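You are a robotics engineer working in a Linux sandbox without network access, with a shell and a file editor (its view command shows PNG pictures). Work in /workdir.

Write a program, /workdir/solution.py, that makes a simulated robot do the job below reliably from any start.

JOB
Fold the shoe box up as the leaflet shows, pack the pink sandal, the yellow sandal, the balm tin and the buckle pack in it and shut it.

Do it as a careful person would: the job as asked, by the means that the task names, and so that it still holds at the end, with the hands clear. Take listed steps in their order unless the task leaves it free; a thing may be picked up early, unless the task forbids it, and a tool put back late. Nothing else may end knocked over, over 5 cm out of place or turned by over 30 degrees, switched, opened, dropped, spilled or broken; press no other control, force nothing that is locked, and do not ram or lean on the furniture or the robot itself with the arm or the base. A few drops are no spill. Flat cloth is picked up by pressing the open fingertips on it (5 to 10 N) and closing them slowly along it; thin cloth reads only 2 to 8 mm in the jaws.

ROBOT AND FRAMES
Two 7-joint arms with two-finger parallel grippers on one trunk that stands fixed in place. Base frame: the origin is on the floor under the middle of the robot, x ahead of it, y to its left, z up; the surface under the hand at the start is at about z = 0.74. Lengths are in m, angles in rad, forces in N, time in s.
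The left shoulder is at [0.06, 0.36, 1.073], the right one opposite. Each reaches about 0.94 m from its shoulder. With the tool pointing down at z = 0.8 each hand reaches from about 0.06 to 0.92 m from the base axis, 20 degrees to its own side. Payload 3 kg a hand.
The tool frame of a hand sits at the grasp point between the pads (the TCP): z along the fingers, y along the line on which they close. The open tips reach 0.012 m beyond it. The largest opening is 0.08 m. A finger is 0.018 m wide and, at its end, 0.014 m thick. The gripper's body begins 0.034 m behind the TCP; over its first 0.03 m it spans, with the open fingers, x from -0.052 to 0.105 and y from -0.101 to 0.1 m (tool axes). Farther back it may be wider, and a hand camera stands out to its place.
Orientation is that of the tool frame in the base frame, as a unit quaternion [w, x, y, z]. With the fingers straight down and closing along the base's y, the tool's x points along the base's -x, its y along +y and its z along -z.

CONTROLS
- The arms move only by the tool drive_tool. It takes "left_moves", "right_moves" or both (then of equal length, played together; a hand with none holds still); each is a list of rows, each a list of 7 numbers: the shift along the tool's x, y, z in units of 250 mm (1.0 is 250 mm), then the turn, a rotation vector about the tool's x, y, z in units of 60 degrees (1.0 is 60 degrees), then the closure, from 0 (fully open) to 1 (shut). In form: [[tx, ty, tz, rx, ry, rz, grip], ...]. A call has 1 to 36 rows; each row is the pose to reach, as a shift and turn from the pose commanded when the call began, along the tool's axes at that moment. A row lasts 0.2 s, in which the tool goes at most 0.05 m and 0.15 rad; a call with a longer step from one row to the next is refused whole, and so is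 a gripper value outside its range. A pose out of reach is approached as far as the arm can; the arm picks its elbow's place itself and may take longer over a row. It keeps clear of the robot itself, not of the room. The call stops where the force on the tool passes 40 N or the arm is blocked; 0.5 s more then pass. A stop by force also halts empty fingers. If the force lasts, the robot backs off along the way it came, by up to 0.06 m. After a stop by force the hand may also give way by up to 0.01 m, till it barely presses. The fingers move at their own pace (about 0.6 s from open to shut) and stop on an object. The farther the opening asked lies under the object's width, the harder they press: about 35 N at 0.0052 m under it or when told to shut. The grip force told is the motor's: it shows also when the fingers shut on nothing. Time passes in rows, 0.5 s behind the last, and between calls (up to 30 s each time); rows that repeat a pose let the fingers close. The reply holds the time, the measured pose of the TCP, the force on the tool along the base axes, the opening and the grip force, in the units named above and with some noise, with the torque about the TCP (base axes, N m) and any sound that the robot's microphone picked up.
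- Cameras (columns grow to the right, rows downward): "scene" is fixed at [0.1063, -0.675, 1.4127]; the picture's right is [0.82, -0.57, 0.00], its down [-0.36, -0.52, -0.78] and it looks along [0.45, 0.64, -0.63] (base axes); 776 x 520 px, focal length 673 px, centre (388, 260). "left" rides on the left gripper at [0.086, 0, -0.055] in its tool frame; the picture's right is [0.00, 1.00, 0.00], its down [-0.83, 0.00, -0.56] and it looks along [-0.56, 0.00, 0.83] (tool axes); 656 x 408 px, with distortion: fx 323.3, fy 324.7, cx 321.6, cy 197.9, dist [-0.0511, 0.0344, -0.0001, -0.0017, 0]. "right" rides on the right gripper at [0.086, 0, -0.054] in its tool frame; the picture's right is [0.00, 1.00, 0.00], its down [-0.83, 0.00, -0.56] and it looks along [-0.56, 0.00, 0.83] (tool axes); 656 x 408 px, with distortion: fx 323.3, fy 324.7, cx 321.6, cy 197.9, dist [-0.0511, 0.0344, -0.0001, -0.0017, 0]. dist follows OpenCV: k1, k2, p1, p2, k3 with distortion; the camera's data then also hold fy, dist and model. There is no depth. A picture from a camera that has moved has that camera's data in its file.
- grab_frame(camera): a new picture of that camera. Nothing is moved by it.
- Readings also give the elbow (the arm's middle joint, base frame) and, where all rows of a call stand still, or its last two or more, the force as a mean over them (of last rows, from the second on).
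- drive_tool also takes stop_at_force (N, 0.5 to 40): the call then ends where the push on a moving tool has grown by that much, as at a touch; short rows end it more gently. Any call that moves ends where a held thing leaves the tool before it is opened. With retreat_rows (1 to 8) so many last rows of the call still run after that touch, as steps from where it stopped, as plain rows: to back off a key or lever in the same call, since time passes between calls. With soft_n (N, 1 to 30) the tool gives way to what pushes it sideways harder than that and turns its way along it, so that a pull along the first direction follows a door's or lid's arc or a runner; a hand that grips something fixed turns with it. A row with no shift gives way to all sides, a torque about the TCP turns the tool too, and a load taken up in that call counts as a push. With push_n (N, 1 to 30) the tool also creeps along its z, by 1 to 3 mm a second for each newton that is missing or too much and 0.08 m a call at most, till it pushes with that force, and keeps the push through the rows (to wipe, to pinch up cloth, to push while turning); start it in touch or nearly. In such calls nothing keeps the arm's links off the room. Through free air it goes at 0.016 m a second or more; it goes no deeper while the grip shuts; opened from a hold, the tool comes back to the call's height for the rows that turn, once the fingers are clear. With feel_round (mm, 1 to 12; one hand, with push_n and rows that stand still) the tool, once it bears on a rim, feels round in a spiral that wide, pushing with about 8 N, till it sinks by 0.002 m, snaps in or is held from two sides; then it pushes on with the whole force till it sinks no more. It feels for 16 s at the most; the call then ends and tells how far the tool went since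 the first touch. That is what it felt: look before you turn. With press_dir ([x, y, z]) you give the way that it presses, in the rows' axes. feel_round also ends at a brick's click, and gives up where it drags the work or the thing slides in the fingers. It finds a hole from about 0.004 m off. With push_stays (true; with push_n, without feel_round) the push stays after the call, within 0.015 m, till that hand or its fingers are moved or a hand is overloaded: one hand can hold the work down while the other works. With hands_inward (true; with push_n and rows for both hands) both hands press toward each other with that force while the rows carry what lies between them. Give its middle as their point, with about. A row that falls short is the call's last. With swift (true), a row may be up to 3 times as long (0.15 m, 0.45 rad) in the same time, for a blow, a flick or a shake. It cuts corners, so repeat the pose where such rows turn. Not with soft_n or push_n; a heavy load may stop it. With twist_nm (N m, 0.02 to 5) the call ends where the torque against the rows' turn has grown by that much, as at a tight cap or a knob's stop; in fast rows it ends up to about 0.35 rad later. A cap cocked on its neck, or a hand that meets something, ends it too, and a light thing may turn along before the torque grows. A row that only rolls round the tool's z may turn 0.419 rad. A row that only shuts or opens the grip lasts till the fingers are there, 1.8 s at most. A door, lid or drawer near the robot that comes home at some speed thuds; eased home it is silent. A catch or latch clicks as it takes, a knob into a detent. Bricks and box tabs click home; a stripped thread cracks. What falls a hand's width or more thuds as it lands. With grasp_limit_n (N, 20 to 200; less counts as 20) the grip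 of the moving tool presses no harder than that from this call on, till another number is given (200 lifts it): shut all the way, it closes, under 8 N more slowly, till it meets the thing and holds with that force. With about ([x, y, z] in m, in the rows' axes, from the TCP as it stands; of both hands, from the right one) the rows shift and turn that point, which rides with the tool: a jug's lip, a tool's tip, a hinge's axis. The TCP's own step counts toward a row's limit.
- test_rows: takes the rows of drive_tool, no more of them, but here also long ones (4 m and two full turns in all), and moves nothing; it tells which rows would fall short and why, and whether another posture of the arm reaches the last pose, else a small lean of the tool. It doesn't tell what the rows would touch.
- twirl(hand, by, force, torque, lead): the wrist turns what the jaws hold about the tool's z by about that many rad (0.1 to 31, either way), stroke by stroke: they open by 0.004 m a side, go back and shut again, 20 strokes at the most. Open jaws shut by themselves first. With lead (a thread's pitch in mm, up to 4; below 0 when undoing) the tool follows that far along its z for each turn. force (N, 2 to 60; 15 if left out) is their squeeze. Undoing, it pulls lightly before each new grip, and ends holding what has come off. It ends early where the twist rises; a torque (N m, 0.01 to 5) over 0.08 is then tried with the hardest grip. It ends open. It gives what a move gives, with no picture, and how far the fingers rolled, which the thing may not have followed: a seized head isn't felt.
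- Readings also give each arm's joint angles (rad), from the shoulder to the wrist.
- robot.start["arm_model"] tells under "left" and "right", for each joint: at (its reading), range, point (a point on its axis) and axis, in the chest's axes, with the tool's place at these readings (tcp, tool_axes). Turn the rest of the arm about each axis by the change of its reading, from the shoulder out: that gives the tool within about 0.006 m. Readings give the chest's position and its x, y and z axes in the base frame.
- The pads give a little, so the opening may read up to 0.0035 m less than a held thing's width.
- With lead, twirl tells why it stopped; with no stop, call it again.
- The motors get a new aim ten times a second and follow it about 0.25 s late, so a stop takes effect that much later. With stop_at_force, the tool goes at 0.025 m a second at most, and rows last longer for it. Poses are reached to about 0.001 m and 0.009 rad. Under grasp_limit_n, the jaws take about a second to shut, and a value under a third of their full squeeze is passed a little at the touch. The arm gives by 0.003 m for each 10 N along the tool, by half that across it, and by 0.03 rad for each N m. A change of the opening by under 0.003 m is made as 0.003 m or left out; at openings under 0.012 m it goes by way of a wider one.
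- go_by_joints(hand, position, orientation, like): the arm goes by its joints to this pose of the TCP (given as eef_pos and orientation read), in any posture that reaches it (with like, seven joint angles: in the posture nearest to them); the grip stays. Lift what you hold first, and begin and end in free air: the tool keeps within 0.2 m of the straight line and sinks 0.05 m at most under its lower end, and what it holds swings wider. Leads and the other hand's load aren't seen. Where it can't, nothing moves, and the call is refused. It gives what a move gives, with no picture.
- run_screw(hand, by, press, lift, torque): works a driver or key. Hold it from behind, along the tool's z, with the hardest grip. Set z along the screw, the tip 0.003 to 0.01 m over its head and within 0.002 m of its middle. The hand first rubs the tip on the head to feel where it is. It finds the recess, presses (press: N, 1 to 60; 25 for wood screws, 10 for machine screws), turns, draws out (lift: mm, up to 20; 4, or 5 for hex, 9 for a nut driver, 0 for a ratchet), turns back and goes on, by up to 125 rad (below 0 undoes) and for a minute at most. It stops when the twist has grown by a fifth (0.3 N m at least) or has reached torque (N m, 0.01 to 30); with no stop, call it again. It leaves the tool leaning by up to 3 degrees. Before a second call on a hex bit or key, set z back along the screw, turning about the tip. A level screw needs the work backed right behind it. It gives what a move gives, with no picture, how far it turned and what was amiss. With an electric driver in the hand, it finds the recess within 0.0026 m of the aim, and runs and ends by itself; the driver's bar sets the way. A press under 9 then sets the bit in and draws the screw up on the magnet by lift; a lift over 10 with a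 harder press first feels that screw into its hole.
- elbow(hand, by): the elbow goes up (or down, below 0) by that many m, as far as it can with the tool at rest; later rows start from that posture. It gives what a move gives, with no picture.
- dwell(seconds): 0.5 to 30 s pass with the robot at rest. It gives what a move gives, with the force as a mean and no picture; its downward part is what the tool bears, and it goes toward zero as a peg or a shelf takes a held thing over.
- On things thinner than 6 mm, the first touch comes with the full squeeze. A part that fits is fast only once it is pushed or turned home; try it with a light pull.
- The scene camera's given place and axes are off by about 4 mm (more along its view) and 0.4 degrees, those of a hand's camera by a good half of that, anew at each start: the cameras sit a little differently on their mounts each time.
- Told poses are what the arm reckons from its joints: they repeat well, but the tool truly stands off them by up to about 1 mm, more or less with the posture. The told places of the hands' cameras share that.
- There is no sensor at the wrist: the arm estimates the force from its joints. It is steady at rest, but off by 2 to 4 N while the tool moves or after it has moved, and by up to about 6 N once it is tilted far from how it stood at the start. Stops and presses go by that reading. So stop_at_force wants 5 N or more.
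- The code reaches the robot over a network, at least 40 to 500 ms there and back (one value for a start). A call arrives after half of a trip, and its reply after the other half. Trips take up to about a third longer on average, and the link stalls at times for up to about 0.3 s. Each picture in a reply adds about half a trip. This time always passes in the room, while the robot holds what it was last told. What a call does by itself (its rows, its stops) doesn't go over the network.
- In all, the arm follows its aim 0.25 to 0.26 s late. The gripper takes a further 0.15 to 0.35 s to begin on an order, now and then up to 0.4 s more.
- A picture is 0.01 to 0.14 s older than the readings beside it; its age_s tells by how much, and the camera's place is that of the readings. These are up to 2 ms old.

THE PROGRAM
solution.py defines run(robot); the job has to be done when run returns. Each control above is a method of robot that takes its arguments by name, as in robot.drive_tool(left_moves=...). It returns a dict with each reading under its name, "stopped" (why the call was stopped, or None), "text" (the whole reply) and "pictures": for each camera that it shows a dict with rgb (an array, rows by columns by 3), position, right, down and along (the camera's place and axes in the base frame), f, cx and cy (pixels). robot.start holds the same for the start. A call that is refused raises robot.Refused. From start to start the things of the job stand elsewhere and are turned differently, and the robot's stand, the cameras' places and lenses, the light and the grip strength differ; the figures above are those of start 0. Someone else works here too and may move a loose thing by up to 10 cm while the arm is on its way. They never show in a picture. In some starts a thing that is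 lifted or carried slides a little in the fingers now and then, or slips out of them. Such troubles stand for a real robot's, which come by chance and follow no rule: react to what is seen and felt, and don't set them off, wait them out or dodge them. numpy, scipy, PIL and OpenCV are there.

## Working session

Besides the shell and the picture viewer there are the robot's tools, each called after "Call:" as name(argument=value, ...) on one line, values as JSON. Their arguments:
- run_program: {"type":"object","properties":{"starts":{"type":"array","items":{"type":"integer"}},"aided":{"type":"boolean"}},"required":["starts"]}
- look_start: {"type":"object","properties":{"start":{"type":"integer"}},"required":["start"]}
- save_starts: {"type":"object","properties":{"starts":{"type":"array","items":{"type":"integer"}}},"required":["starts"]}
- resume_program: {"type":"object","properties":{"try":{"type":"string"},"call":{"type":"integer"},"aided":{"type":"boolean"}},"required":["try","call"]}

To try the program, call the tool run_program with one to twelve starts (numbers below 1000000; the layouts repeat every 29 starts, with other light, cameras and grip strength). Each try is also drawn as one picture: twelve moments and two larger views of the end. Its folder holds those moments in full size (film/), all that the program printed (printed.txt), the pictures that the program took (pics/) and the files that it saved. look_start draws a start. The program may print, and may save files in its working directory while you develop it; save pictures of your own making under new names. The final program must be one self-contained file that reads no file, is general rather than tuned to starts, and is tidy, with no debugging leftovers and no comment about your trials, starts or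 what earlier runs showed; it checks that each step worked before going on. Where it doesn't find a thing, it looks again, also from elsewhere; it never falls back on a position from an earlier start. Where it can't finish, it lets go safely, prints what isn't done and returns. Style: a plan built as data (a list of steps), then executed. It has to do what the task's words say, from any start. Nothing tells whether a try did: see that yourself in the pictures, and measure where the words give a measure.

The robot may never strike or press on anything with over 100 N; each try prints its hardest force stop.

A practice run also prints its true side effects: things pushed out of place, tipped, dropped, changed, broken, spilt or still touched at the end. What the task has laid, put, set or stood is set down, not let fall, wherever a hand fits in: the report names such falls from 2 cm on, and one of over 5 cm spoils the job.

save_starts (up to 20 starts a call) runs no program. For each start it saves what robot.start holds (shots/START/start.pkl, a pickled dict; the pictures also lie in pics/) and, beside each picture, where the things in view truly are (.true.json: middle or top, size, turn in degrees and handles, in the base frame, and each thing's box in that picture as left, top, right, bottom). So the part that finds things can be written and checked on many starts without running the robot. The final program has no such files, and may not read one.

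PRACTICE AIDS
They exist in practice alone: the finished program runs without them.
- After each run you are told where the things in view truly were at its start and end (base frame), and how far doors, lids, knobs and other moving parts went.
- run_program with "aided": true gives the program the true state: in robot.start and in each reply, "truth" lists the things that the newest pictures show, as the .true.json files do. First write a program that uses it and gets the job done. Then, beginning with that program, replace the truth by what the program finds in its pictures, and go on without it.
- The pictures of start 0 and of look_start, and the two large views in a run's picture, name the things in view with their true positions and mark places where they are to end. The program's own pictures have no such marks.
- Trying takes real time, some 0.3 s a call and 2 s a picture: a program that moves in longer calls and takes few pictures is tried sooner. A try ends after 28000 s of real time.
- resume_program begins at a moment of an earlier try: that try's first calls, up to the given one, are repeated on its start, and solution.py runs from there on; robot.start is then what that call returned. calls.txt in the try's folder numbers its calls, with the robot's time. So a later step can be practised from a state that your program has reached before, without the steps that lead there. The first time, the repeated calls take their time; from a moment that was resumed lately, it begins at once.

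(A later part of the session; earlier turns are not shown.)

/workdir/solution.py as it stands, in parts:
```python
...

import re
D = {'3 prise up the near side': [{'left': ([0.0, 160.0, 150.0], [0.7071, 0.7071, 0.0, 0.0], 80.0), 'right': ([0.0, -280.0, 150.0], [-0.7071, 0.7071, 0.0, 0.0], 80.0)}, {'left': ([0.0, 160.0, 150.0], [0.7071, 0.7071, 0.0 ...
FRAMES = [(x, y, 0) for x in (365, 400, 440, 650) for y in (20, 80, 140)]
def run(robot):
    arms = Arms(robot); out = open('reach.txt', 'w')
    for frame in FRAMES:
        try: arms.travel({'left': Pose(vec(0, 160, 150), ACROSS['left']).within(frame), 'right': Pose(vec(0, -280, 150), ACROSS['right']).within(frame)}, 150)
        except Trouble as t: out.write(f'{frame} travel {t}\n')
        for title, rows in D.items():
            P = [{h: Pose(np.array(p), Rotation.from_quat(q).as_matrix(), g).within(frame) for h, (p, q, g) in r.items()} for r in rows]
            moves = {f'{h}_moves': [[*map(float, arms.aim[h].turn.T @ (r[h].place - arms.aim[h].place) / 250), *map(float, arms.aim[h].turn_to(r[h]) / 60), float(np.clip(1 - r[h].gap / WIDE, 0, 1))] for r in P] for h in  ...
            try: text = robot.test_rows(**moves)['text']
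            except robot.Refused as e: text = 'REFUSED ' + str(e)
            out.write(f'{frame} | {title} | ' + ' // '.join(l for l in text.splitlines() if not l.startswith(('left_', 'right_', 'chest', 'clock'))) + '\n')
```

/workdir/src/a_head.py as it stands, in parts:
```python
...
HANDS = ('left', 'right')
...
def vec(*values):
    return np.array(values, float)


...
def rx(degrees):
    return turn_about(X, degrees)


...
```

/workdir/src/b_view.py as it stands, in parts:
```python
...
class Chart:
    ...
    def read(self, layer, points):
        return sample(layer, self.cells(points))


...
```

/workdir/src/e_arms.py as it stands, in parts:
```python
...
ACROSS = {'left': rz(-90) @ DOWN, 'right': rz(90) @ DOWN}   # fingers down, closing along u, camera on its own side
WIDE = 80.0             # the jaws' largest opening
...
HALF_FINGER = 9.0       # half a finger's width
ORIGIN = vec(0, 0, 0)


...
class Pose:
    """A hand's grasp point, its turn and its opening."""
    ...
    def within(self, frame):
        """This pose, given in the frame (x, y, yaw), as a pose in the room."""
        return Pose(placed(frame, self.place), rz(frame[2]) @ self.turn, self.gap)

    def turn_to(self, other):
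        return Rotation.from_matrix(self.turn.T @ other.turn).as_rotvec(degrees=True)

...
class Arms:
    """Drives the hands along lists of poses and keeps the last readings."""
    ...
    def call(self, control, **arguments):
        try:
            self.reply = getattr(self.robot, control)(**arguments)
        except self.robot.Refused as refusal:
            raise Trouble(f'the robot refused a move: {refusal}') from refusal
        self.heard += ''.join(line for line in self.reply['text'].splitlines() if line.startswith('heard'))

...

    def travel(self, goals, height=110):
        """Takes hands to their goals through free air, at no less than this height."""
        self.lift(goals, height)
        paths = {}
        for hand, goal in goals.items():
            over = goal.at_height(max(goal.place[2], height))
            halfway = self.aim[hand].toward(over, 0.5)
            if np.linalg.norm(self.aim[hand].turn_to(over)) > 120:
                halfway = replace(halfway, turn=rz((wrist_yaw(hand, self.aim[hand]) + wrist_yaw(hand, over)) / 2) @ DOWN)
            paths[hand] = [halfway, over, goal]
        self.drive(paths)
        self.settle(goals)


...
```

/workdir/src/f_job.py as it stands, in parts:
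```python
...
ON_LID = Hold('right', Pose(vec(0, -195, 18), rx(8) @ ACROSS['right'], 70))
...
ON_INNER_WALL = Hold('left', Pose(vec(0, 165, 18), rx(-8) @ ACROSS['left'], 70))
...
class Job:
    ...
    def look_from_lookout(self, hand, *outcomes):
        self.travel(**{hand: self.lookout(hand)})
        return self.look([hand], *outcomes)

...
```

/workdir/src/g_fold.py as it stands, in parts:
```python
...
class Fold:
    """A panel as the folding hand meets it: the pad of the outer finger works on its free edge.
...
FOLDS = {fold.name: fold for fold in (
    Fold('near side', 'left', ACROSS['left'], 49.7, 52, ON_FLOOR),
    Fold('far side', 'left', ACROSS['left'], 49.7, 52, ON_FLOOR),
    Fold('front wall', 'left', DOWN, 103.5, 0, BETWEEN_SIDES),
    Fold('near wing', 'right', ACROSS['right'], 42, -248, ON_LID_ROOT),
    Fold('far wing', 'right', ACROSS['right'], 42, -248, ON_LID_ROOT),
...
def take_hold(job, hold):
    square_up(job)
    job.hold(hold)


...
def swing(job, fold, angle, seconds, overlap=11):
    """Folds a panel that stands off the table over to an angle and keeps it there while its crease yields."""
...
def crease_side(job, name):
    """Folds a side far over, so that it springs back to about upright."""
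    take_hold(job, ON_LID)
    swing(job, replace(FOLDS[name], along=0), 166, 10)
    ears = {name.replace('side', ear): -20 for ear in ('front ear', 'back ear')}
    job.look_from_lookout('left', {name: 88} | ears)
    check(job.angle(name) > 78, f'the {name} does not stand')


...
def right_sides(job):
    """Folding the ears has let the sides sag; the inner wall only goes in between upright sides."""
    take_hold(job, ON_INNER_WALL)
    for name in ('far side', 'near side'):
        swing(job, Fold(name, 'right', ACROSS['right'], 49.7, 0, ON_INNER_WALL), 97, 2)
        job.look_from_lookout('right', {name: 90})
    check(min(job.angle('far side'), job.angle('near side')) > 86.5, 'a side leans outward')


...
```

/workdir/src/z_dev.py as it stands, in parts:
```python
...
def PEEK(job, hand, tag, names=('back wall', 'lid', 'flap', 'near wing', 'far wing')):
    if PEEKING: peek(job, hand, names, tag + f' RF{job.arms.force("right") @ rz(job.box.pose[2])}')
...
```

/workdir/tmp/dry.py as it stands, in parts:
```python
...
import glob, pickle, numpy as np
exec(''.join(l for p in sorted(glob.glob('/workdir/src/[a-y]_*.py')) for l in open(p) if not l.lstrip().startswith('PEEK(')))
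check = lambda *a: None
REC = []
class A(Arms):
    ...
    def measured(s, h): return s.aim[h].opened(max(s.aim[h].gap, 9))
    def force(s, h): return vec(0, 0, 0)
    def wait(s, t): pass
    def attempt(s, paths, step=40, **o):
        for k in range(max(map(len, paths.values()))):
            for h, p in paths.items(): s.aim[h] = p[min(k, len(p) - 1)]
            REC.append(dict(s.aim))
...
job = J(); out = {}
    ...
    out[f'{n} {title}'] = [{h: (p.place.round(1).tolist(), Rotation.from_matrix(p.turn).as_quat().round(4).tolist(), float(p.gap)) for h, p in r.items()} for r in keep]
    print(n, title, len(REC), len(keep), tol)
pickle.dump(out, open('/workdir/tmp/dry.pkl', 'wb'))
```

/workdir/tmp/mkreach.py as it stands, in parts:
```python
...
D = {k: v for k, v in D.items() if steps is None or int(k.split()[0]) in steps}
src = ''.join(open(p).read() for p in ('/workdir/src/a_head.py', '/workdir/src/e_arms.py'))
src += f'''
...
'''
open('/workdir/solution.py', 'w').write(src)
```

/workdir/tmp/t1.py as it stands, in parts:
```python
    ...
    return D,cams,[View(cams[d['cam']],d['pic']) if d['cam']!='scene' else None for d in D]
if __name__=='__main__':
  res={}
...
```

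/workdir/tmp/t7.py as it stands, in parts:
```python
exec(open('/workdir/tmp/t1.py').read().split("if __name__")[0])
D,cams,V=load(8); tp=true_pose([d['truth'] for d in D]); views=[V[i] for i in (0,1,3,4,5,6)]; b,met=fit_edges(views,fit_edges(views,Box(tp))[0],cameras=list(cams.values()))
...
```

```bash
cd /workdir && cat > tmp/dry2.py <<'EOF'
# dry2.py "frames" "steps" "variants(list of list of (old,new))": records waypoints with a mock robot for each variant, writes the reach test into solution.py
import glob, pickle, sys, numpy as np
frames, steps, variants = sys.argv[1], eval(sys.argv[2]), eval(open(sys.argv[3]).read())
base = ''.join(l for p in sorted(glob.glob('/workdir/src/[a-y]_*.py')) for l in open(p) if not l.lstrip().startswith('PEEK('))
MOCK = open('/workdir/tmp/dry.py').read().split("lstrip().startswith('PEEK(')))\n")[1].replace("print(n, title, len(REC), len(keep), tol)", "pass").split('pickle.dump')[0]
D = {}
for name, subs in variants.items():
    s = base
    for a, b in subs:
        assert a in s, a
        s = s.replace(a, b)
    g = {'__name__': '__main__'}; exec(s + MOCK, g)
    D |= {f'{k.split()[0]} {name}': v for k, v in g['out'].items() if steps is None or int(k.split()[0]) in steps}
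src = ''.join(open(p).read() for p in ('/workdir/src/a_head.py', '/workdir/src/e_arms.py'))
src += f'''
import re
D = {D!r}
FRAMES = {frames}
def run(robot):
    arms = Arms(robot); out = open('reach.txt', 'w')
    for frame in FRAMES:
        try: arms.travel({{'left': Pose(vec(0, 160, 150), ACROSS['left']).within(frame), 'right': Pose(vec(0, -280, 150), ACROSS['right']).within(frame)}}, 150)
        except Trouble as t: out.write(f'{{frame}} travel {{t}}\\n')
        for title, rows in D.items():
            P = [{{h: Pose(np.array(p), Rotation.from_quat(q).as_matrix(), g).within(frame) for h, (p, q, g) in r.items()}} for r in rows]
            moves = {{f'{{h}}_moves': [[*map(float, arms.aim[h].turn.T @ (r[h].place - arms.aim[h].place) / 250), *map(float, arms.aim[h].turn_to(r[h]) / 60), float(np.clip(1 - r[h].gap / WIDE, 0, 1))] for r in P] for h in HANDS}}
            try: text = robot.test_rows(**moves)['text']
            except robot.Refused as e: text = 'REFUSED ' + str(e)
            bad = re.findall(r'(left|right) hand would fall short: row ([0-9, ]*) \\(row (\\d+): ([^;]*); short by ([0-9.]*) m', text)
            if bad or 'REFUSED' in text: out.write(f'{{frame}} | {{title}} | ' + ' // '.join(f'{{h}} {{r.count(",") + 1}} rows, {{w[:28]}} {{s}} at {{rows[int(k) - 1][h][0]}}' for h, r, k, w, s in bad) + '\\n')
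'''
open('/workdir/solution.py', 'w').write(src)
EOF
cat > tmp/v.py <<'EOF'
{
'A': [("vec(0, -46, 18), rx(14)", "vec(0, -52, 18), rx(19)"), ("vec(0, -152, 18), rx(-12)", "vec(0, -148, 18), rx(-17)"), ("vec(0, 165, 18), rx(-8)", "vec(0, 170, 18), rx(-16)"), ("vec(0, -62, 18), rx(20)", "vec(0, -66, 18), rx(26)")],
'B': [("vec(0, -46, 18), rx(14)", "vec(0, -60, 18), rx(20)"), ("49.7, 52,", "49.7, 60,"), ("vec(0, -152, 18), rx(-12)", "vec(0, -144, 18), rx(-19)"), ("42, -248,", "42, -252,"), ("vec(0, 165, 18), rx(-8)", "vec(0, 172, 18), rx(-20)"), ("vec(0, -62, 18), rx(20)", "vec(0, -70, 18), rx(32)")],
}
EOF
python tmp/dry2.py "[(375,60,0),(375,80,0),(375,100,0),(375,120,0),(420,80,0),(420,105,0),(660,60,0),(660,80,0)]" "[3,6,7,11,12,15,16]" tmp/v.py
```

```text
(no output)
```

Call:
run_program(starts=[13])

```text
start 13: the program ran to its end; ended at 26 s after 120 calls; force stops 0; side effects: none; picture: runs/068_start13/film.png
truly, at the start (base frame, m): shoe box middle [0.667, 0.134, 0.741], turned 167.0 degrees; pink sandal middle [0.505, 0.386, 0.76], turned -158.0 degrees; shoe box inside top [0.666, 0.132, 0.743], turned 167.0 degrees; yellow sandal middle [0.644, -0.375, 0.76], turned -31.0 degrees; balm tin middle [0.67, 0.388, 0.75], turned 43.0 degrees; buckle pack middle [0.773, -0.283, 0.751], turned 179.0 degrees; shoe box right front ear middle [0.563, 0.267, 0.741], turned to -0.0 degrees (shut 90.0, open 0.0); shoe box right side middle [0.539, 0.163, 0.741], turned to 0.0 degrees (shut 90.0, open 0.0); shoe box lid flap middle [0.6, -0.163, 0.741], turned to 0.0 degrees (shut 90.0, open 0.0); shoe box right lid wing middle [0.502, -0.045, 0.741], turned to 0.0 degrees (shut 90.0, open 0.0); shoe box right back ear middle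 [0.516, 0.06, 0.741], turned to 0.0 degrees (shut 90.0, open 0.0); shoe box front wall middle [0.69, 0.237, 0.741], turned to -0.0 degrees (shut 90.0, open 0.0); shoe box wall top middle [0.696, 0.265, 0.741], turned to -0.0 degrees (shut 90.0, open 0.0); shoe box lid middle [0.621, -0.068, 0.741], turned to 0.0 degrees (shut 90.0, open 0.0); shoe box inner wall middle [0.702, 0.291, 0.741], turned to -0.0 degrees (shut 90.0, open 0.0); shoe box back wall middle [0.643, 0.03, 0.741], turned to -0.0 degrees (shut 90.0, open 0.0)
truly, at the end (base frame, m): shoe box middle [0.667, 0.134, 0.741], turned 167.0 degrees; pink sandal middle [0.505, 0.386, 0.76], turned -158.0 degrees; shoe box inside top [0.666, 0.132, 0.743], turned 167.0 degrees; yellow sandal middle [0.644, -0.375, 0.76], turned -31.0 degrees; balm tin middle [0.67, 0.388, 0.75], turned 43.0 degrees; buckle pack middle [0.773, -0.283, 0.751], turned 179.0 degrees; shoe box front wall middle [0.69, 0.237, 0.741], turned to -0.0 degrees (shut 90.0, open 0.0); shoe box wall top middle [0.696, 0.265, 0.741], turned to -0.0 degrees (shut 90.0, open 0.0); shoe box inner wall middle [0.702, 0.291, 0.741], turned to -0.0 degrees (shut 90.0, open 0.0); shoe box lid flap middle [0.6, -0.163, 0.741], turned to 0.0 degrees (shut 90.0, open 0.0); shoe box right front ear middle [0.563, 0.267, 0.741], turned to -0.0 degrees (shut 90.0, open 0.0); shoe box left lid wing middle [0.738, -0.098, 0.741], turned to 0.0 degrees (shut 90.0, open 0.0); shoe box lid middle [0.621, -0.068, 0.741], turned to 0.0 degrees (shut 90.0, open 0.0); shoe box right side middle [0.539, 0.163, 0.741], turned to 0.0 degrees (shut 90.0, open 0.0); shoe box left front ear middle [0.818, 0.21, 0.741], turned to -0.0 degrees (shut 90.0, open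 0.0); shoe box left side middle [0.795, 0.105, 0.741], turned to 0.0 degrees (shut 90.0, open 0.0)
truly, parts that move: shoe box right front ear turns from 90 (shut) to 0 (open) degrees: -0 at the start, -0 to -0 on the way, -0 at the end; shoe box right side turns from 90 (shut) to 0 (open) degrees: 0 at the start, 0 to 0 on the way, 0 at the end; shoe box lid flap turns from 90 (shut) to 0 (open) degrees: 0 at the start, 0 to 0 on the way, 0 at the end; shoe box right lid wing turns from 90 (shut) to 0 (open) degrees: 0 at the start, 0 to 0 on the way, 0 at the end; shoe box right back ear turns from 90 (shut) to 0 (open) degrees: 0 at the start, 0 to 0 on the way, 0 at the end; shoe box front wall turns from 90 (shut) to 0 (open) degrees: -0 at the start, -0 to -0 on the way, -0 at the end; shoe box wall top turns from 90 (shut) to 0 (open) degrees: -0 at the start, -0 to -0 on the way, -0 at the end; shoe box lid turns from 90 (shut) to 0 (open) degrees: 0 at the start, 0 to 0 on the way, 0 at the end
```

```bash
cd /workdir && cat $(ls -d runs/*/ | tail -1)/reach.txt
```

```text
(375, 60, 0) | 3 A | left 20 rows, the arm would meet the other 0.033 at [-122.8, 52.0, 110.0]
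(375, 60, 0) | 15 A | right 13 rows, the arm would meet the other 0.048 at [-110.6, -248.0, 28.7]
(375, 60, 0) | 16 A | right 17 rows, the arm would meet the other 0.015 at [-110.1, -248.0, 83.7]
(375, 60, 0) | 3 B | left 4 rows, the arm would meet the other 0.004 at [-122.8, 60.0, 110.0]
(375, 60, 0) | 15 B | right 4 rows, the arm would meet the other 0.009 at [-110.6, -252.0, 28.7]
(375, 60, 0) | 16 B | right 17 rows, the arm would meet the other 0.013 at [-110.1, -252.0, 83.7]
(375, 80, 0) | 3 A | left 20 rows, the arm would meet the other 0.02 at [-122.8, 52.0, 110.0]
(375, 80, 0) | 15 A | right 13 rows, the arm would meet the other 0.027 at [-110.6, -248.0, 28.7]
(375, 80, 0) | 16 A | right 12 rows, the arm would meet the other 0.032 at [-110.1, -248.0, 19.6]
(375, 80, 0) | 15 B | right 13 rows, the arm would meet the other 0.027 at [-110.6, -252.0, 28.7]
(375, 80, 0) | 16 B | right 13 rows, the arm would meet the other 0.043 at [-110.1, -252.0, 19.6]
(375, 100, 0) | 3 A | left 9 rows, the arm would meet the other 0.012 at [-111.8, 52.0, 10.1]
(375, 100, 0) | 7 A | left 1 rows, joint 4 at its end (1 is at  0.007 at [-105.1, 117.4, 110.0]
(375, 100, 0) | 15 A | right 5 rows, joint 4 at its end (1 is at  0.045 at [-110.6, -248.0, 26.7]
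(375, 100, 0) | 3 B | left 6 rows, the arm would meet the other 0.012 at [-111.8, 60.0, 10.1]
(375, 100, 0) | 7 B | left 1 rows, joint 4 at its end (1 is at  0.007 at [-105.1, 117.4, 110.0]
(375, 100, 0) | 15 B | right 14 rows, the arm would meet the other 0.017 at [-110.6, -252.0, 28.7]
(375, 100, 0) | 16 B | right 16 rows, the arm would meet the other 0.029 at [-110.1, -252.0, 110.0]
(375, 120, 0) | 3 A | left 14 rows, the arm would meet the other 0.04 at [-122.8, 52.0, 28.7]
(375, 120, 0) | 7 A | left 3 rows, joint 4 at its end (1 is at  0.028 at [-105.1, 117.4, 110.0]
(375, 120, 0) | 15 A | right 22 rows, the arm would meet the other 0.062 at [-110.6, -248.0, 110.0]
(375, 120, 0) | 16 A | right 16 rows, the arm would meet the other 0.062 at [-110.1, -248.0, 110.0]
(375, 120, 0) | 3 B | left 8 rows, the arm would meet the other 0.009 at [-111.8, 60.0, 10.1]
(375, 120, 0) | 7 B | left 3 rows, joint 4 at its end (1 is at  0.028 at [-105.1, 117.4, 110.0]
(375, 120, 0) | 15 B | right 24 rows, the arm would meet the other 0.029 at [-55.3, -266.0, 130.0]
(375, 120, 0) | 16 B | right 18 rows, the arm would meet the other 0.029 at [-55.0, -266.0, 130.0]
(420, 80, 0) | 3 A | left 18 rows, the arm would meet the other 0.026 at [-122.8, 52.0, 83.7]
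(660, 60, 0) | 11 A | right 6 rows, the arm is stretched 0.01 at [89.4, 0.0, 110.0]
(660, 60, 0) | 11 B | right 6 rows, the arm is stretched 0.01 at [89.4, 0.0, 110.0]
(660, 80, 0) | 11 A | right 7 rows, the arm is stretched 0.023 at [89.4, 0.0, 110.0]
(660, 80, 0) | 11 B | right 7 rows, the arm is stretched 0.023 at [89.4, 0.0, 110.0]
```

```bash
cd /workdir && ls runs/066_start21 runs/066_start21/film; grep -n "meet" runs/066_start21/log.txt | cut -c1-250 | head; grep -B3 -m2 "meet the other" runs/066_start21/log.txt | cut -c1-200
```

```text
runs/066_start21:
calls.txt
film
film.png
log.txt
notes.txt
pics
printed.txt
shots.pkl
solution.py
states.pkl

runs/066_start21/film:
00_0s.png
01_20s.png
02_39s.png
03_58s.png
04_77s.png
05_96s.png
06_127s.png
07_152s.png
08_182s.png
09_220s.png
10_260s.png
11_295s.png
169:   ! left hand out of reach, approached as far as the arm can: row 4 (row 4: the arm would meet the other arm; short by 0.019 m and 0.0 rad)
170:#    ! 135 lift_edge:973 left hand out of reach, approached as far as the arm can: row 4 (row 4: the arm would meet the other arm; short by 0.019 m and 0.0 rad)
173:   ! right hand out of reach, approached as far as the arm can: row 3 (row 3: the arm would meet the robot's body; short by 0.031 m and 0.0 rad)
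174:#    ! 136 withdraw:837 right hand out of reach, approached as far as the arm can: row 3 (row 3: the arm would meet the robot's body; short by 0.031 m and 0.0 rad)
176:   ! right hand out of reach, approached as far as the arm can: row 1 (row 1: the arm would meet the robot's body; short by 0.039 m and 0.0 rad)
177:#    ! 137 withdraw:839 right hand out of reach, approached as far as the arm can: row 1 (row 1: the arm would meet the robot's body; short by 0.039 m and 0.0 rad)
185:   ! left hand out of reach, approached as far as the arm can: row 4 (row 4: the arm would meet the other arm; short by 0.014 m and 0.0 rad)
186:#    ! 143 lift_edge:973 left hand out of reach, approached as far as the arm can: row 4 (row 4: the arm would meet the other arm; short by 0.014 m and 0.0 rad)
189:   ! right hand out of reach, approached as far as the arm can: row 2 (row 2: the arm would meet the robot's body; short by 0.006 m and 0.0 rad)
190:#    ! 144 withdraw:837 right hand out of reach, approached as far as the arm can: row 2 (row 2: the arm would meet the robot's body; short by 0.006 m and 0.0 rad)
133 222s hold:819 | l [0.1 159.2 150.6] F[0.3 0.2 -1. ] g80.0 | r [0.8 -47.1 18.2] F[-1.2 0.8 1.4] g69.7
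134 224s hold:820 | l [-0.1 159.1 150.8] F[0.3 0.1 -0.5] g80.0 | r [0.3 -45.6 16.5] F[-3.9 -2.8 20.3] g69.7
135 226s lift_edge:973 | l [-68.6 99.4 128.2] F[0.9 1.1 0.5] g80.0 | r [0.8 -45.2 16.5] F[-4. -3.1 22.5] g69.7
   ! left hand out of reach, approached as far as the arm can: row 4 (row 4: the arm would meet the other arm; short by 0.019 m and 0.0 rad)
#    ! 135 lift_edge:973 left hand out of reach, approached as far as the arm can: row 4 (row 4: the arm would meet the other arm; short by 0.019 m and 0.0 rad)
```

View /workdir/runs/066_start21/film.png

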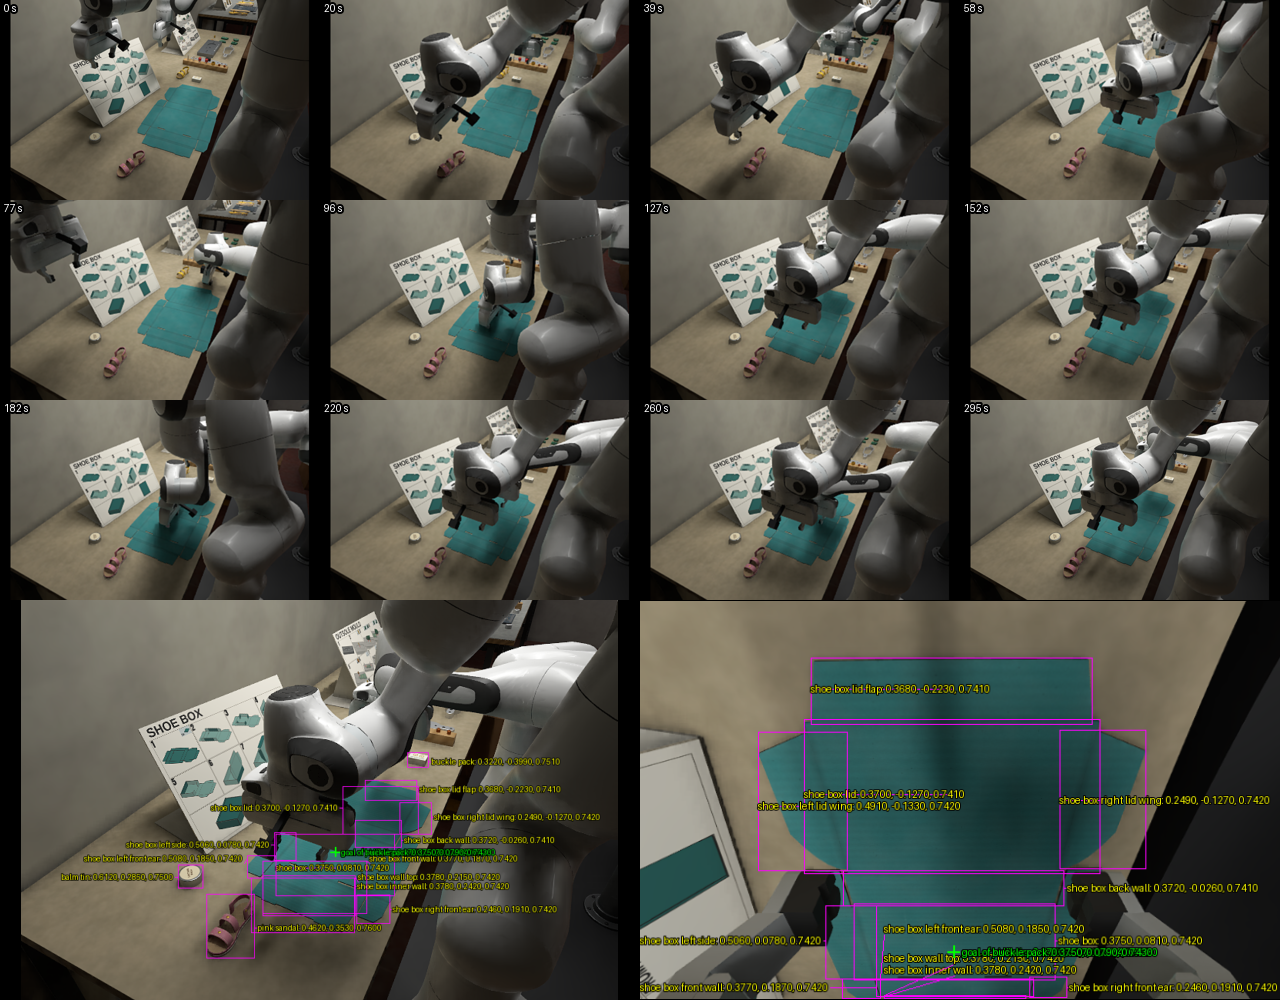

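```bash
cd /workdir && cat > tmp/air.py <<'EOF'
# air.py "frames" "steps" variantsfile mode : really drives the recorded waypoints 8 mm higher, logging elbows
import glob, pickle, sys, numpy as np
frames, steps, variants = sys.argv[1], eval(sys.argv[2]), eval(open(sys.argv[3]).read())
base = ''.join(l for p in sorted(glob.glob('/workdir/src/[a-y]_*.py')) for l in open(p) if not l.lstrip().startswith('PEEK('))
MOCK = open('/workdir/tmp/dry.py').read().split("lstrip().startswith('PEEK(')))\n")[1].replace("print(n, title, len(REC), len(keep), tol)", "pass").split('pickle.dump')[0]
D = {}
for name, subs in variants.items():
    s = base
    for a, b in subs:
        assert a in s, a
        s = s.replace(a, b)
    g = {'__name__': '__main__'}; exec(s + MOCK, g)
    D |= {f'{k.split()[0]} {name}': v for k, v in g['out'].items() if steps is None or int(k.split()[0]) in steps}
src = ''.join(open(p).read() for p in ('/workdir/src/a_head.py', '/workdir/src/e_arms.py'))
src += f'''
import re
np.set_printoptions(suppress=True, precision=1, linewidth=200)
D = {D!r}
FRAMES = {frames}
UP = {sys.argv[4]}
def swivel(arms, h):
    S = vec(60, 360 if h == 'left' else -360, 333); m = arms.measured(h); W = m.place - 210 * m.turn[:, 2]; E = np.array(arms.reply[h + '_elbow']) * 1000 - 740 * Z
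    n = np.cross(Z, W - S); n /= np.linalg.norm(n); up = np.cross(W - S, n); up /= np.linalg.norm(up)
    return f"{{h[0]}} {{np.degrees(np.arctan2((E - S) @ n, (E - S) @ up)):4.0f}}"
def run(robot):
    arms = Arms(robot); out = open('reach.txt', 'w')
    for frame in FRAMES:
        for title, rows in D.items():
            P = [{{h: Pose(np.array(p) + 8 * Z, Rotation.from_quat(q).as_matrix(), 80).within(frame) for h, (p, q, g) in r.items()}} for r in rows]
            try: arms.travel(P[0], 130)
            except Trouble as t: out.write(f'{{frame}} travel {{t}}\\n')
            o = f'{{frame}} {{title}}:'
            for k in range(0, len(P), 7):
                if UP and k == 0:
                    for h in HANDS: arms.call('elbow', hand=h, by=0.3)
                f = arms.attempt({{h: [r[h] for r in P[k:k + 7]] for h in HANDS}})
                o += f" | {{swivel(arms, 'left')}} {{swivel(arms, 'right')}}"
                if f: o += ' !' + ' '.join(f'{{h[0]}} {{w[:30]}} {{s}}' for h, w, s in re.findall(r'(left|right) hand out of reach.*?\\(row \\d+: ([^;]*); short by ([0-9.]*) m', arms.reply['text'])) + str(arms.reply['stopped'] or '')
            out.write(o + '\\n')
'''
open('/workdir/solution.py', 'w').write(src)
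EOF
echo "{'0': []}" > tmp/v.py
python tmp/air.py "[(375,80,0)]" "[3,4,6,7,9,11,12,15,16,17]" tmp/v.py 0
```

```text
(no output)
```

Call:
run_program(starts=[13])

```text
start 13: the program ran to its end; ended at 168 s after 64 calls; force stops 0; side effects: none; picture: runs/069_start13/film.png
truly, at the start (base frame, m): shoe box middle [0.667, 0.134, 0.741], turned 167.0 degrees; pink sandal middle [0.505, 0.386, 0.76], turned -158.0 degrees; shoe box inside top [0.666, 0.132, 0.743], turned 167.0 degrees; yellow sandal middle [0.644, -0.375, 0.76], turned -31.0 degrees; balm tin middle [0.67, 0.388, 0.75], turned 43.0 degrees; buckle pack middle [0.773, -0.283, 0.751], turned 179.0 degrees; shoe box right front ear middle [0.563, 0.267, 0.741], turned to -0.0 degrees (shut 90.0, open 0.0); shoe box right side middle [0.539, 0.163, 0.741], turned to 0.0 degrees (shut 90.0, open 0.0); shoe box lid flap middle [0.6, -0.163, 0.741], turned to 0.0 degrees (shut 90.0, open 0.0); shoe box right lid wing middle [0.502, -0.045, 0.741], turned to 0.0 degrees (shut 90.0, open 0.0); shoe box right back ear middle [0.516, 0.06, 0.741], turned to 0.0 degrees (shut 90.0, open 0.0); shoe box front wall middle [0.69, 0.237, 0.741], turned to -0.0 degrees (shut 90.0, open 0.0); shoe box wall top middle [0.696, 0.265, 0.741], turned to -0.0 degrees (shut 90.0, open 0.0); shoe box lid middle [0.621, -0.068, 0.741], turned to 0.0 degrees (shut 90.0, open 0.0); shoe box inner wall middle [0.702, 0.291, 0.741], turned to -0.0 degrees (shut 90.0, open 0.0); shoe box back wall middle [0.643, 0.03, 0.741], turned to -0.0 degrees (shut 90.0, open 0.0)
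truly, at the end (base frame, m): shoe box middle [0.666, 0.134, 0.742], turned 167.0 degrees; pink sandal middle [0.505, 0.386, 0.76], turned -158.0 degrees; shoe box inside top [0.665, 0.132, 0.743], turned 167.0 degrees; yellow sandal middle [0.644, -0.375, 0.76], turned -31.0 degrees; balm tin middle [0.67, 0.388, 0.75], turned 43.0 degrees; buckle pack middle [0.773, -0.283, 0.751], turned 179.0 degrees; shoe box right lid wing middle [0.502, -0.045, 0.742], turned to 0.0 degrees (shut 90.0, open 0.0); shoe box right back ear middle [0.515, 0.059, 0.742], turned to 0.0 degrees (shut 90.0, open 0.0); shoe box lid flap middle [0.599, -0.163, 0.741], turned to 0.0 degrees (shut 90.0, open 0.0); shoe box lid middle [0.62, -0.068, 0.741], turned to 0.0 degrees (shut 90.0, open 0.0); shoe box right side middle [0.538, 0.163, 0.742], turned to 0.0 degrees (shut 90.0, open 0.0); shoe box back wall middle [0.642, 0.03, 0.741], turned to -0.0 degrees (shut 90.0, open 0.0); shoe box left lid wing middle [0.738, -0.098, 0.741], turned to 0.0 degrees (shut 90.0, open 0.0); shoe box right front ear middle [0.561, 0.267, 0.742], turned to 0.0 degrees (shut 90.0, open 0.0); shoe box left back ear middle [0.77, 0.002, 0.742], turned to 0.0 degrees (shut 90.0, open 0.0)
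truly, parts that move: shoe box right front ear turns from 90 (shut) to 0 (open) degrees: -0 at the start, -0 to -0 on the way, 0 at the end; shoe box right side turns from 90 (shut) to 0 (open) degrees: 0 at the start, 0 to 0 on the way, 0 at the end; shoe box lid flap turns from 90 (shut) to 0 (open) degrees: 0 at the start, 0 to 0 on the way, 0 at the end; shoe box right lid wing turns from 90 (shut) to 0 (open) degrees: 0 at the start, 0 to 0 on the way, 0 at the end; shoe box right back ear turns from 90 (shut) to 0 (open) degrees: 0 at the start, 0 to 0 on the way, 0 at the end; shoe box front wall turns from 90 (shut) to 0 (open) degrees: -0 at the start, -0 to -0 on the way, -0 at the end; shoe box wall top turns from 90 (shut) to 0 (open) degrees: -0 at the start, -0 to -0 on the way, 0 at the end; shoe box lid turns from 90 (shut) to 0 (open) degrees: 0 at the start, 0 to 0 on the way, 0 at the end
```

```bash
cd /workdir && cat $(ls -d runs/*/ | tail -1)/reach.txt; python tmp/air.py "[(375,80,0)]" "[3,4,6,7,9,11,12,15,16,17]" tmp/v.py 1
```

```text
(375, 80, 0) 3 0: | l    1 r   -4 | l   -2 r   -3 | l   22 r   -3 | l   -5 r   -3 | l   33 r    0
(375, 80, 0) 4 0: | l   32 r   -3 | l   45 r   -3 | l   40 r   -3 | l   40 r   -3 | l   37 r    0
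(375, 80, 0) 6 0: | l   29 r    1 | l   38 r    1 | l   39 r    1 | l   48 r    1
(375, 80, 0) 7 0: | l   32 r    3 | l   28 r    3 !l the arm would meet the robot's 0.026 | l   19 r    3 | l   31 r    3
(375, 80, 0) 9 0: | l   30 r   -4 | l   31 r   -0 | l   31 r   -0 | l   31 r   -3
(375, 80, 0) 11 0: | l   30 r    1 | l   31 r    1 | l   31 r   -3 | l   31 r   -3
(375, 80, 0) 12 0: | l   29 r    3 | l   47 r    3 | l   44 r    3 | l   89 r    3 !l the arm would meet the other a 0.01 | l   79 r    3 !l the arm would meet the robot's 0.026
(375, 80, 0) 15 0: | l   79 r   -1 | l   79 r   46 | l   79 r   33 | l   79 r   40 | l   77 r   32
(375, 80, 0) 16 0: | l   79 r   37 | l   79 r   41 | l   79 r   78 | l   79 r   73
(375, 80, 0) travel a pose is out of reach
(375, 80, 0) 17 0: | l   77 r   53 !l the arm would meet the other a 0.009 | l   77 r   11 !l the arm would meet the other a 0.008 | l   79 r  -16 | l   78 r  -21 | l   76 r   19
```

Call:
run_program(starts=[13])

```text
start 13: the program ran to its end; ended at 197 s after 84 calls; force stops 0; side effects: none; picture: runs/070_start13/film.png
truly, at the start (base frame, m): shoe box middle [0.667, 0.134, 0.741], turned 167.0 degrees; pink sandal middle [0.505, 0.386, 0.76], turned -158.0 degrees; shoe box inside top [0.666, 0.132, 0.743], turned 167.0 degrees; yellow sandal middle [0.644, -0.375, 0.76], turned -31.0 degrees; balm tin middle [0.67, 0.388, 0.75], turned 43.0 degrees; buckle pack middle [0.773, -0.283, 0.751], turned 179.0 degrees; shoe box right front ear middle [0.563, 0.267, 0.741], turned to -0.0 degrees (shut 90.0, open 0.0); shoe box right side middle [0.539, 0.163, 0.741], turned to 0.0 degrees (shut 90.0, open 0.0); shoe box lid flap middle [0.6, -0.163, 0.741], turned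 to 0.0 degrees (shut 90.0, open 0.0); shoe box right lid wing middle [0.502, -0.045, 0.741], turned to 0.0 degrees (shut 90.0, open 0.0); shoe box right back ear middle [0.516, 0.06, 0.741], turned to 0.0 degrees (shut 90.0, open 0.0); shoe box front wall middle [0.69, 0.237, 0.741], turned to -0.0 degrees (shut 90.0, open 0.0); shoe box wall top middle [0.696, 0.265, 0.741], turned to -0.0 degrees (shut 90.0, open 0.0); shoe box lid middle [0.621, -0.068, 0.741], turned to 0.0 degrees (shut 90.0, open 0.0); shoe box inner wall middle [0.702, 0.291, 0.741], turned to -0.0 degrees (shut 90.0, open 0.0); shoe box back wall middle [0.643, 0.03, 0.741], turned to -0.0 degrees (shut 90.0, open 0.0)
truly, at the end (base frame, m): shoe box middle [0.666, 0.134, 0.742], turned 167.0 degrees; pink sandal middle [0.505, 0.386, 0.76], turned -158.0 degrees; shoe box inside top [0.665, 0.133, 0.743], turned 167.0 degrees; yellow sandal middle [0.644, -0.375, 0.76], turned -31.0 degrees; balm tin middle [0.67, 0.388, 0.75], turned 43.0 degrees; buckle pack middle [0.773, -0.283, 0.751], turned 179.0 degrees; shoe box right lid wing middle [0.502, -0.045, 0.742], turned to 0.0 degrees (shut 90.0, open 0.0); shoe box right back ear middle [0.515, 0.06, 0.742], turned to 0.0 degrees (shut 90.0, open 0.0); shoe box lid flap middle [0.599, -0.162, 0.742], turned to 0.0 degrees (shut 90.0, open 0.0); shoe box lid middle [0.62, -0.068, 0.742], turned to 0.0 degrees (shut 90.0, open 0.0); shoe box right side middle [0.538, 0.163, 0.742], turned to -0.0 degrees (shut 90.0, open 0.0); shoe box back wall middle [0.642, 0.031, 0.742], turned to -0.0 degrees (shut 90.0, open 0.0); shoe box left lid wing middle [0.737, -0.098, 0.741], turned to 0.0 degrees (shut 90.0, open 0.0); shoe box right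 front ear middle [0.562, 0.268, 0.742], turned to 0.0 degrees (shut 90.0, open 0.0); shoe box left back ear middle [0.77, 0.002, 0.742], turned to 0.0 degrees (shut 90.0, open 0.0)
truly, parts that move: shoe box right front ear turns from 90 (shut) to 0 (open) degrees: -0 at the start, -0 to -0 on the way, 0 at the end; shoe box right side turns from 90 (shut) to 0 (open) degrees: 0 at the start, 0 to 0 on the way, -0 at the end; shoe box lid flap turns from 90 (shut) to 0 (open) degrees: 0 at the start, 0 to 0 on the way, 0 at the end; shoe box right lid wing turns from 90 (shut) to 0 (open) degrees: 0 at the start, 0 to 0 on the way, 0 at the end; shoe box right back ear turns from 90 (shut) to 0 (open) degrees: 0 at the start, 0 to 0 on the way, 0 at the end; shoe box front wall turns from 90 (shut) to 0 (open) degrees: -0 at the start, -0 to -0 on the way, 0 at the end; shoe box wall top turns from 90 (shut) to 0 (open) degrees: -0 at the start, -0 to -0 on the way, -0 at the end; shoe box lid turns from 90 (shut) to 0 (open) degrees: 0 at the start, 0 to 0 on the way, 0 at the end
```

```bash
cd /workdir && cat $(ls -d runs/*/ | tail -1)/reach.txt
```

```text
(375, 80, 0) 3 0: | l    1 r   -4 | l   -2 r   -4 | l   22 r   -4 | l   -4 r   -4 | l   33 r    0
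(375, 80, 0) 4 0: | l  -10 r   -3 | l   -4 r   -3 | l   -4 r   -3 | l   -3 r   -3 | l    4 r    1
(375, 80, 0) 6 0: | l    1 r    1 | l    3 r    1 | l    3 r    1 | l    2 r    1
(375, 80, 0) 7 0: | l    9 r    3 | l   28 r    3 !l the arm would meet the robot's 0.026 | l   18 r    3 | l   30 r    3
(375, 80, 0) 9 0: | l  -12 r   -3 | l  -13 r   -0 | l  -13 r   -0 | l  -13 r   -3
(375, 80, 0) 11 0: | l  -13 r    1 | l  -13 r  -13 | l  -13 r  -10 !r the arm would meet the other a 0.015 | l  -24 r  -10 !r the arm would meet the other a 0.024
(375, 80, 0) 12 0: | l    6 r  -12 | l    4 r  -12 | l   -2 r  -12 | l   -4 r  -12 | l   -4 r  -12
(375, 80, 0) 15 0: | l    9 r    7 | l    9 r   20 !r the arm would meet the other a 0.018 | l   22 r   25 | l   22 r   30 | l   20 r   25
(375, 80, 0) 16 0: | l   11 r   30 | l   11 r   92 !r the arm would meet the other a 0.012 | l   22 r   17 | l   22 r   22
(375, 80, 0) 17 0: | l    9 r    2 | l    9 r  -16 | l    9 r  -12 | l    9 r  -18 | l    6 r   16
```

```bash
cd /workdir && python - <<'EOF'
import re
def sub(path, a, b, n=1):
    s = open(path).read(); assert s.count(a) >= 1, (path, a); open(path, 'w').write(s.replace(a, b) if n == 0 else s.replace(a, b, n))
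sub('src/e_arms.py', '''    def travel(self, goals, height=110):''', '''    def right_elbow(self, hand):
        """Working close to the shoulder swings the elbow aside, where it would stay and be in the way."""
        pose, shoulder = self.measured(hand), vec(*SHOULDER[hand], 0)
        outward = np.cross(Z, pose.place - FOREARM_END * pose.turn[:, 2] - shoulder) * np.sign(shoulder[1])
        aside = (np.array(self.reply[f'{hand}_elbow']) * 1000 - shoulder) @ outward / np.linalg.norm(outward)
        if aside < -60:
            self.call('elbow', hand=hand, by=0.3)
        elif aside > 130:
            self.call('elbow', hand=hand, by=float(np.sqrt(UPPER_ARM ** 2 - 70 ** 2) - np.sqrt(max(0, UPPER_ARM ** 2 - aside ** 2))) / 1000)

    def travel(self, goals, height=110):''')
sub('src/e_arms.py', '''ORIGIN = vec(0, 0, 0)
''', '''FOREARM_END = 210.0     # from the grasp point back to the wrist
UPPER_ARM = 327.0
ORIGIN = vec(0, 0, 0)
''')
sub('src/f_job.py', "vec(0, -46, 18), rx(14)", "vec(0, -48, 18), rx(16)")
sub('src/f_job.py', "vec(0, -152, 18), rx(-12)", "vec(0, -149, 18), rx(-16)")
sub('src/f_job.py', "vec(0, 165, 18), rx(-8)", "vec(0, 167, 18), rx(-14)")
sub('src/g_fold.py', "49.7, 52,", "49.7, 58,", 0)
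sub('src/g_fold.py', '''    take_hold(job, ON_INNER_WALL)
    for name in ('far side', 'near side'):
        swing(job, Fold(name, 'right', ACROSS['right'], 49.7, 0, ON_INNER_WALL), 97, 2)
        job.look_from_lookout('right', {name: 90})''', '''    take_hold(job, ON_LID)
    for name in ('far side', 'near side'):
        swing(job, replace(FOLDS[name], along=0), 97, 2)
        job.look_from_lookout('left', {name: 90})''')
sub('tmp/air.py', "for h in HANDS: arms.call('elbow', hand=h, by=0.3)", "for h in HANDS: arms.right_elbow(h)")
sub('tmp/air.py', "src += f'''", "src += f'''\nSHOULDER = dict(left=vec(60, 360), right=vec(60, -360))")
sub('tmp/air.py', "    for frame in FRAMES:\n        for title, rows in D.items():\n", "    for frames in FRAMES:\n        for title, rows in D.items():\n            frame = (frames[0], frames[1 + (int(title.split()[0]) > 14)], 0)\n")
sub('tmp/dry.py', "    def wait(s, t): pass", "    def wait(s, t): pass\n    def right_elbow(s, h): pass")
EOF
python tmp/air.py "[(375,58,115),(400,70,100)]" "[3,4,6,7,9,11,12,15,16,17,19,21]" tmp/v.py 1
```

```text
(no output)
```

Call:
run_program(starts=[13])

```text
start 13: the program ran to its end; ended at 447 s after 183 calls; force stops 0; side effects: none; picture: runs/071_start13/film.png
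truly, at the start (base frame, m): shoe box middle [0.667, 0.134, 0.741], turned 167.0 degrees; pink sandal middle [0.505, 0.386, 0.76], turned -158.0 degrees; shoe box inside top [0.666, 0.132, 0.743], turned 167.0 degrees; yellow sandal middle [0.644, -0.375, 0.76], turned -31.0 degrees; balm tin middle [0.67, 0.388, 0.75], turned 43.0 degrees; buckle pack middle [0.773, -0.283, 0.751], turned 179.0 degrees; shoe box right front ear middle [0.563, 0.267, 0.741], turned to -0.0 degrees (shut 90.0, open 0.0); shoe box right side middle [0.539, 0.163, 0.741], turned to 0.0 degrees (shut 90.0, open 0.0); shoe box lid flap middle [0.6, -0.163, 0.741], turned to 0.0 degrees (shut 90.0, open 0.0); shoe box right lid wing middle [0.502, -0.045, 0.741], turned to 0.0 degrees (shut 90.0, open 0.0); shoe box right back ear middle [0.516, 0.06, 0.741], turned to 0.0 degrees (shut 90.0, open 0.0); shoe box front wall middle [0.69, 0.237, 0.741], turned to -0.0 degrees (shut 90.0, open 0.0); shoe box wall top middle [0.696, 0.265, 0.741], turned to -0.0 degrees (shut 90.0, open 0.0); shoe box lid middle [0.621, -0.068, 0.741], turned to 0.0 degrees (shut 90.0, open 0.0); shoe box inner wall middle [0.702, 0.291, 0.741], turned to -0.0 degrees (shut 90.0, open 0.0); shoe box back wall middle [0.643, 0.03, 0.741], turned to -0.0 degrees (shut 90.0, open 0.0)
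truly, at the end (base frame, m): shoe box middle [0.666, 0.134, 0.742], turned 167.0 degrees; pink sandal middle [0.505, 0.386, 0.76], turned -158.0 degrees; shoe box inside top [0.666, 0.132, 0.743], turned 167.0 degrees; yellow sandal middle [0.644, -0.375, 0.76], turned -31.0 degrees; balm tin middle [0.67, 0.388, 0.75], turned 43.0 degrees; buckle pack middle [0.773, -0.283, 0.751], turned 179.0 degrees; shoe box right lid wing middle [0.502, -0.045, 0.742], turned to 0.0 degrees (shut 90.0, open 0.0); shoe box lid flap middle [0.599, -0.163, 0.741], turned to 0.0 degrees (shut 90.0, open 0.0); shoe box right front ear middle [0.562, 0.267, 0.742], turned to 0.0 degrees (shut 90.0, open 0.0); shoe box lid middle [0.62, -0.068, 0.742], turned to -0.0 degrees (shut 90.0, open 0.0); shoe box right side middle [0.538, 0.163, 0.742], turned to 0.0 degrees (shut 90.0, open 0.0); shoe box right back ear middle [0.515, 0.059, 0.742], turned to 0.0 degrees (shut 90.0, open 0.0); shoe box back wall middle [0.643, 0.03, 0.742], turned to 0.0 degrees (shut 90.0, open 0.0); shoe box front wall middle [0.689, 0.238, 0.742], turned to 0.0 degrees (shut 90.0, open 0.0); shoe box left lid wing middle [0.738, -0.098, 0.742], turned to 0.0 degrees (shut 90.0, open 0.0); shoe box wall top middle [0.695, 0.265, 0.742], turned to -0.0 degrees (shut 90.0, open 0.0)
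truly, parts that move: shoe box right front ear turns from 90 (shut) to 0 (open) degrees: -0 at the start, -0 to -0 on the way, 0 at the end; shoe box right side turns from 90 (shut) to 0 (open) degrees: 0 at the start, 0 to 0 on the way, 0 at the end; shoe box lid flap turns from 90 (shut) to 0 (open) degrees: 0 at the start, 0 to 0 on the way, 0 at the end; shoe box right lid wing turns from 90 (shut) to 0 (open) degrees: 0 at the start, 0 to 0 on the way, 0 at the end; shoe box right back ear turns from 90 (shut) to 0 (open) degrees: 0 at the start, 0 to 0 on the way, 0 at the end; shoe box front wall turns from 90 (shut) to 0 (open) degrees: -0 at the start, -0 to -0 on the way, 0 at the end; shoe box wall top turns from 90 (shut) to 0 (open) degrees: -0 at the start, -0 to -0 on the way, -0 at the end; shoe box lid turns from 90 (shut) to 0 (open) degrees: 0 at the start, 0 to 0 on the way, -0 at the end
```

```bash
cd /workdir && cat $(ls -d runs/*/ | tail -1)/reach.txt
```

```text
(375, 58, 0) 3 0: | l    0 r   -2 | l   -4 r   -2 !l the arm would meet the other a 0.022 | l   -3 r   -2 !l the arm would meet the other a 0.031 | l   -3 r   -2 !l the arm would meet the other a 0.022 | l   -4 r   -2 !l the arm would meet the other a 0.033
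(375, 58, 0) 4 0: | l    0 r   -2 | l   12 r   -2 | l   11 r   -2 | l   11 r   -2 | l   -8 r    2
(375, 58, 0) 6 0: | l  -10 r    4 | l   15 r    4 | l   15 r    4 | l  -10 r    4
(375, 58, 0) 7 0: | l  -12 r    7 | l  -19 r    7 | l  -14 r    7 | l  -21 r    7
(375, 58, 0) 9 0: | l    3 r   -6 | l    4 r    1 | l    4 r    1 | l    4 r   -5
(375, 58, 0) 11 0: | l  -11 r    9 | l   17 r    9 | l    8 r    9 | l  -12 r    8
(375, 58, 0) 12 0: | l   -7 r   14 | l   -7 r   14 | l   15 r   14 | l   35 r   14 !l the arm would meet the other a 0.02 | l   33 r   14
(375, 115, 0) 15 0: | l  -30 r   -6 | l  -30 r   -6 !r the arm would meet the other a 0.028 | l  -94 r   -1 !r the arm would meet the other a 0.034 | l  -96 r   -2 !r the arm would meet the other a 0.016 | l  -96 r   -2 !r the arm would meet the other a 0.037
(375, 115, 0) travel a pose is out of reach
(375, 115, 0) 16 0: | l  -81 r   -6 !r the arm would meet the other a 0.008 | l  -81 r   -6 !r the arm would meet the other a 0.037 | l  -81 r   -4 !r the arm would meet the other a 0.017 | l  -81 r   -4 !r the arm would meet the other a 0.033
(375, 115, 0) 17 0: | l  -30 r  -16 | l  -30 r  -42 | l  -30 r  -36 | l  -30 r  -40 | l  -21 r  -32
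(375, 115, 0) 19 0: | l  -29 r   -9 | l  -29 r   14 | l  -29 r    5 | l  -29 r   18 | l  -24 r   23
(375, 115, 0) 21 0: | l   10 r   26 | l    9 r   28 | l    9 r   12 | l   10 r   23 | l   -5 r   19
(400, 70, 0) 3 0: | l   -3 r  -49 | l   13 r  -49 | l   -9 r  -49 | l   12 r  -49 | l    0 r  -53
(400, 70, 0) 4 0: | l    0 r  -49 | l    0 r  -49 | l   -0 r  -49 | l    0 r  -49 | l    0 r  -52
(400, 70, 0) 6 0: | l   -2 r  -38 | l    5 r  -38 | l    5 r  -38 | l   -1 r  -38
(400, 70, 0) 7 0: | l   -2 r  -36 | l  -47 r  -36 | l  -43 r  -36 | l  -42 r  -36
(400, 70, 0) 9 0: | l    8 r  -28 | l    9 r  -40 | l    9 r  -52 | l    9 r  -50
(400, 70, 0) 11 0: | l  -13 r  -24 | l   23 r  -25 | l  -15 r  -25 | l  -16 r  -25
(400, 70, 0) 12 0: | l  -13 r  -45 | l  -12 r  -45 | l   21 r  -45 | l   33 r  -45 | l   39 r  -45
(400, 100, 0) 15 0: | l  -31 r  -30 | l  -32 r  -30 !r the arm would meet the other a 0.022 | l  -32 r  -30 !r the arm would meet the other a 0.033 | l  -32 r  -30 !r the arm would meet the other a 0.026 | l  -32 r  -30 !r the arm would meet the other a 0.035
(400, 100, 0) 16 0: | l  -30 r  -16 !r the arm would meet the other a 0.021 | l  -31 r  -16 !r the arm would meet the other a 0.031 | l  -31 r  -11 !r the arm would meet the other a 0.016 | l  -31 r  -11 !r the arm would meet the other a 0.038
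(400, 100, 0) 17 0: | l  -32 r  -20 | l  -32 r  -42 | l  -32 r  -37 | l  -32 r  -40 | l  -25 r  -31
(400, 100, 0) 19 0: | l  -32 r   -9 | l  -32 r   16 | l  -32 r    9 | l  -32 r   20 | l  -25 r   17
(400, 100, 0) 21 0: | l  -19 r   19 | l  -20 r   14 | l  -19 r    4 | l  -20 r   19 !r the arm would meet the other a 0.007 | l  -13 r   16
```

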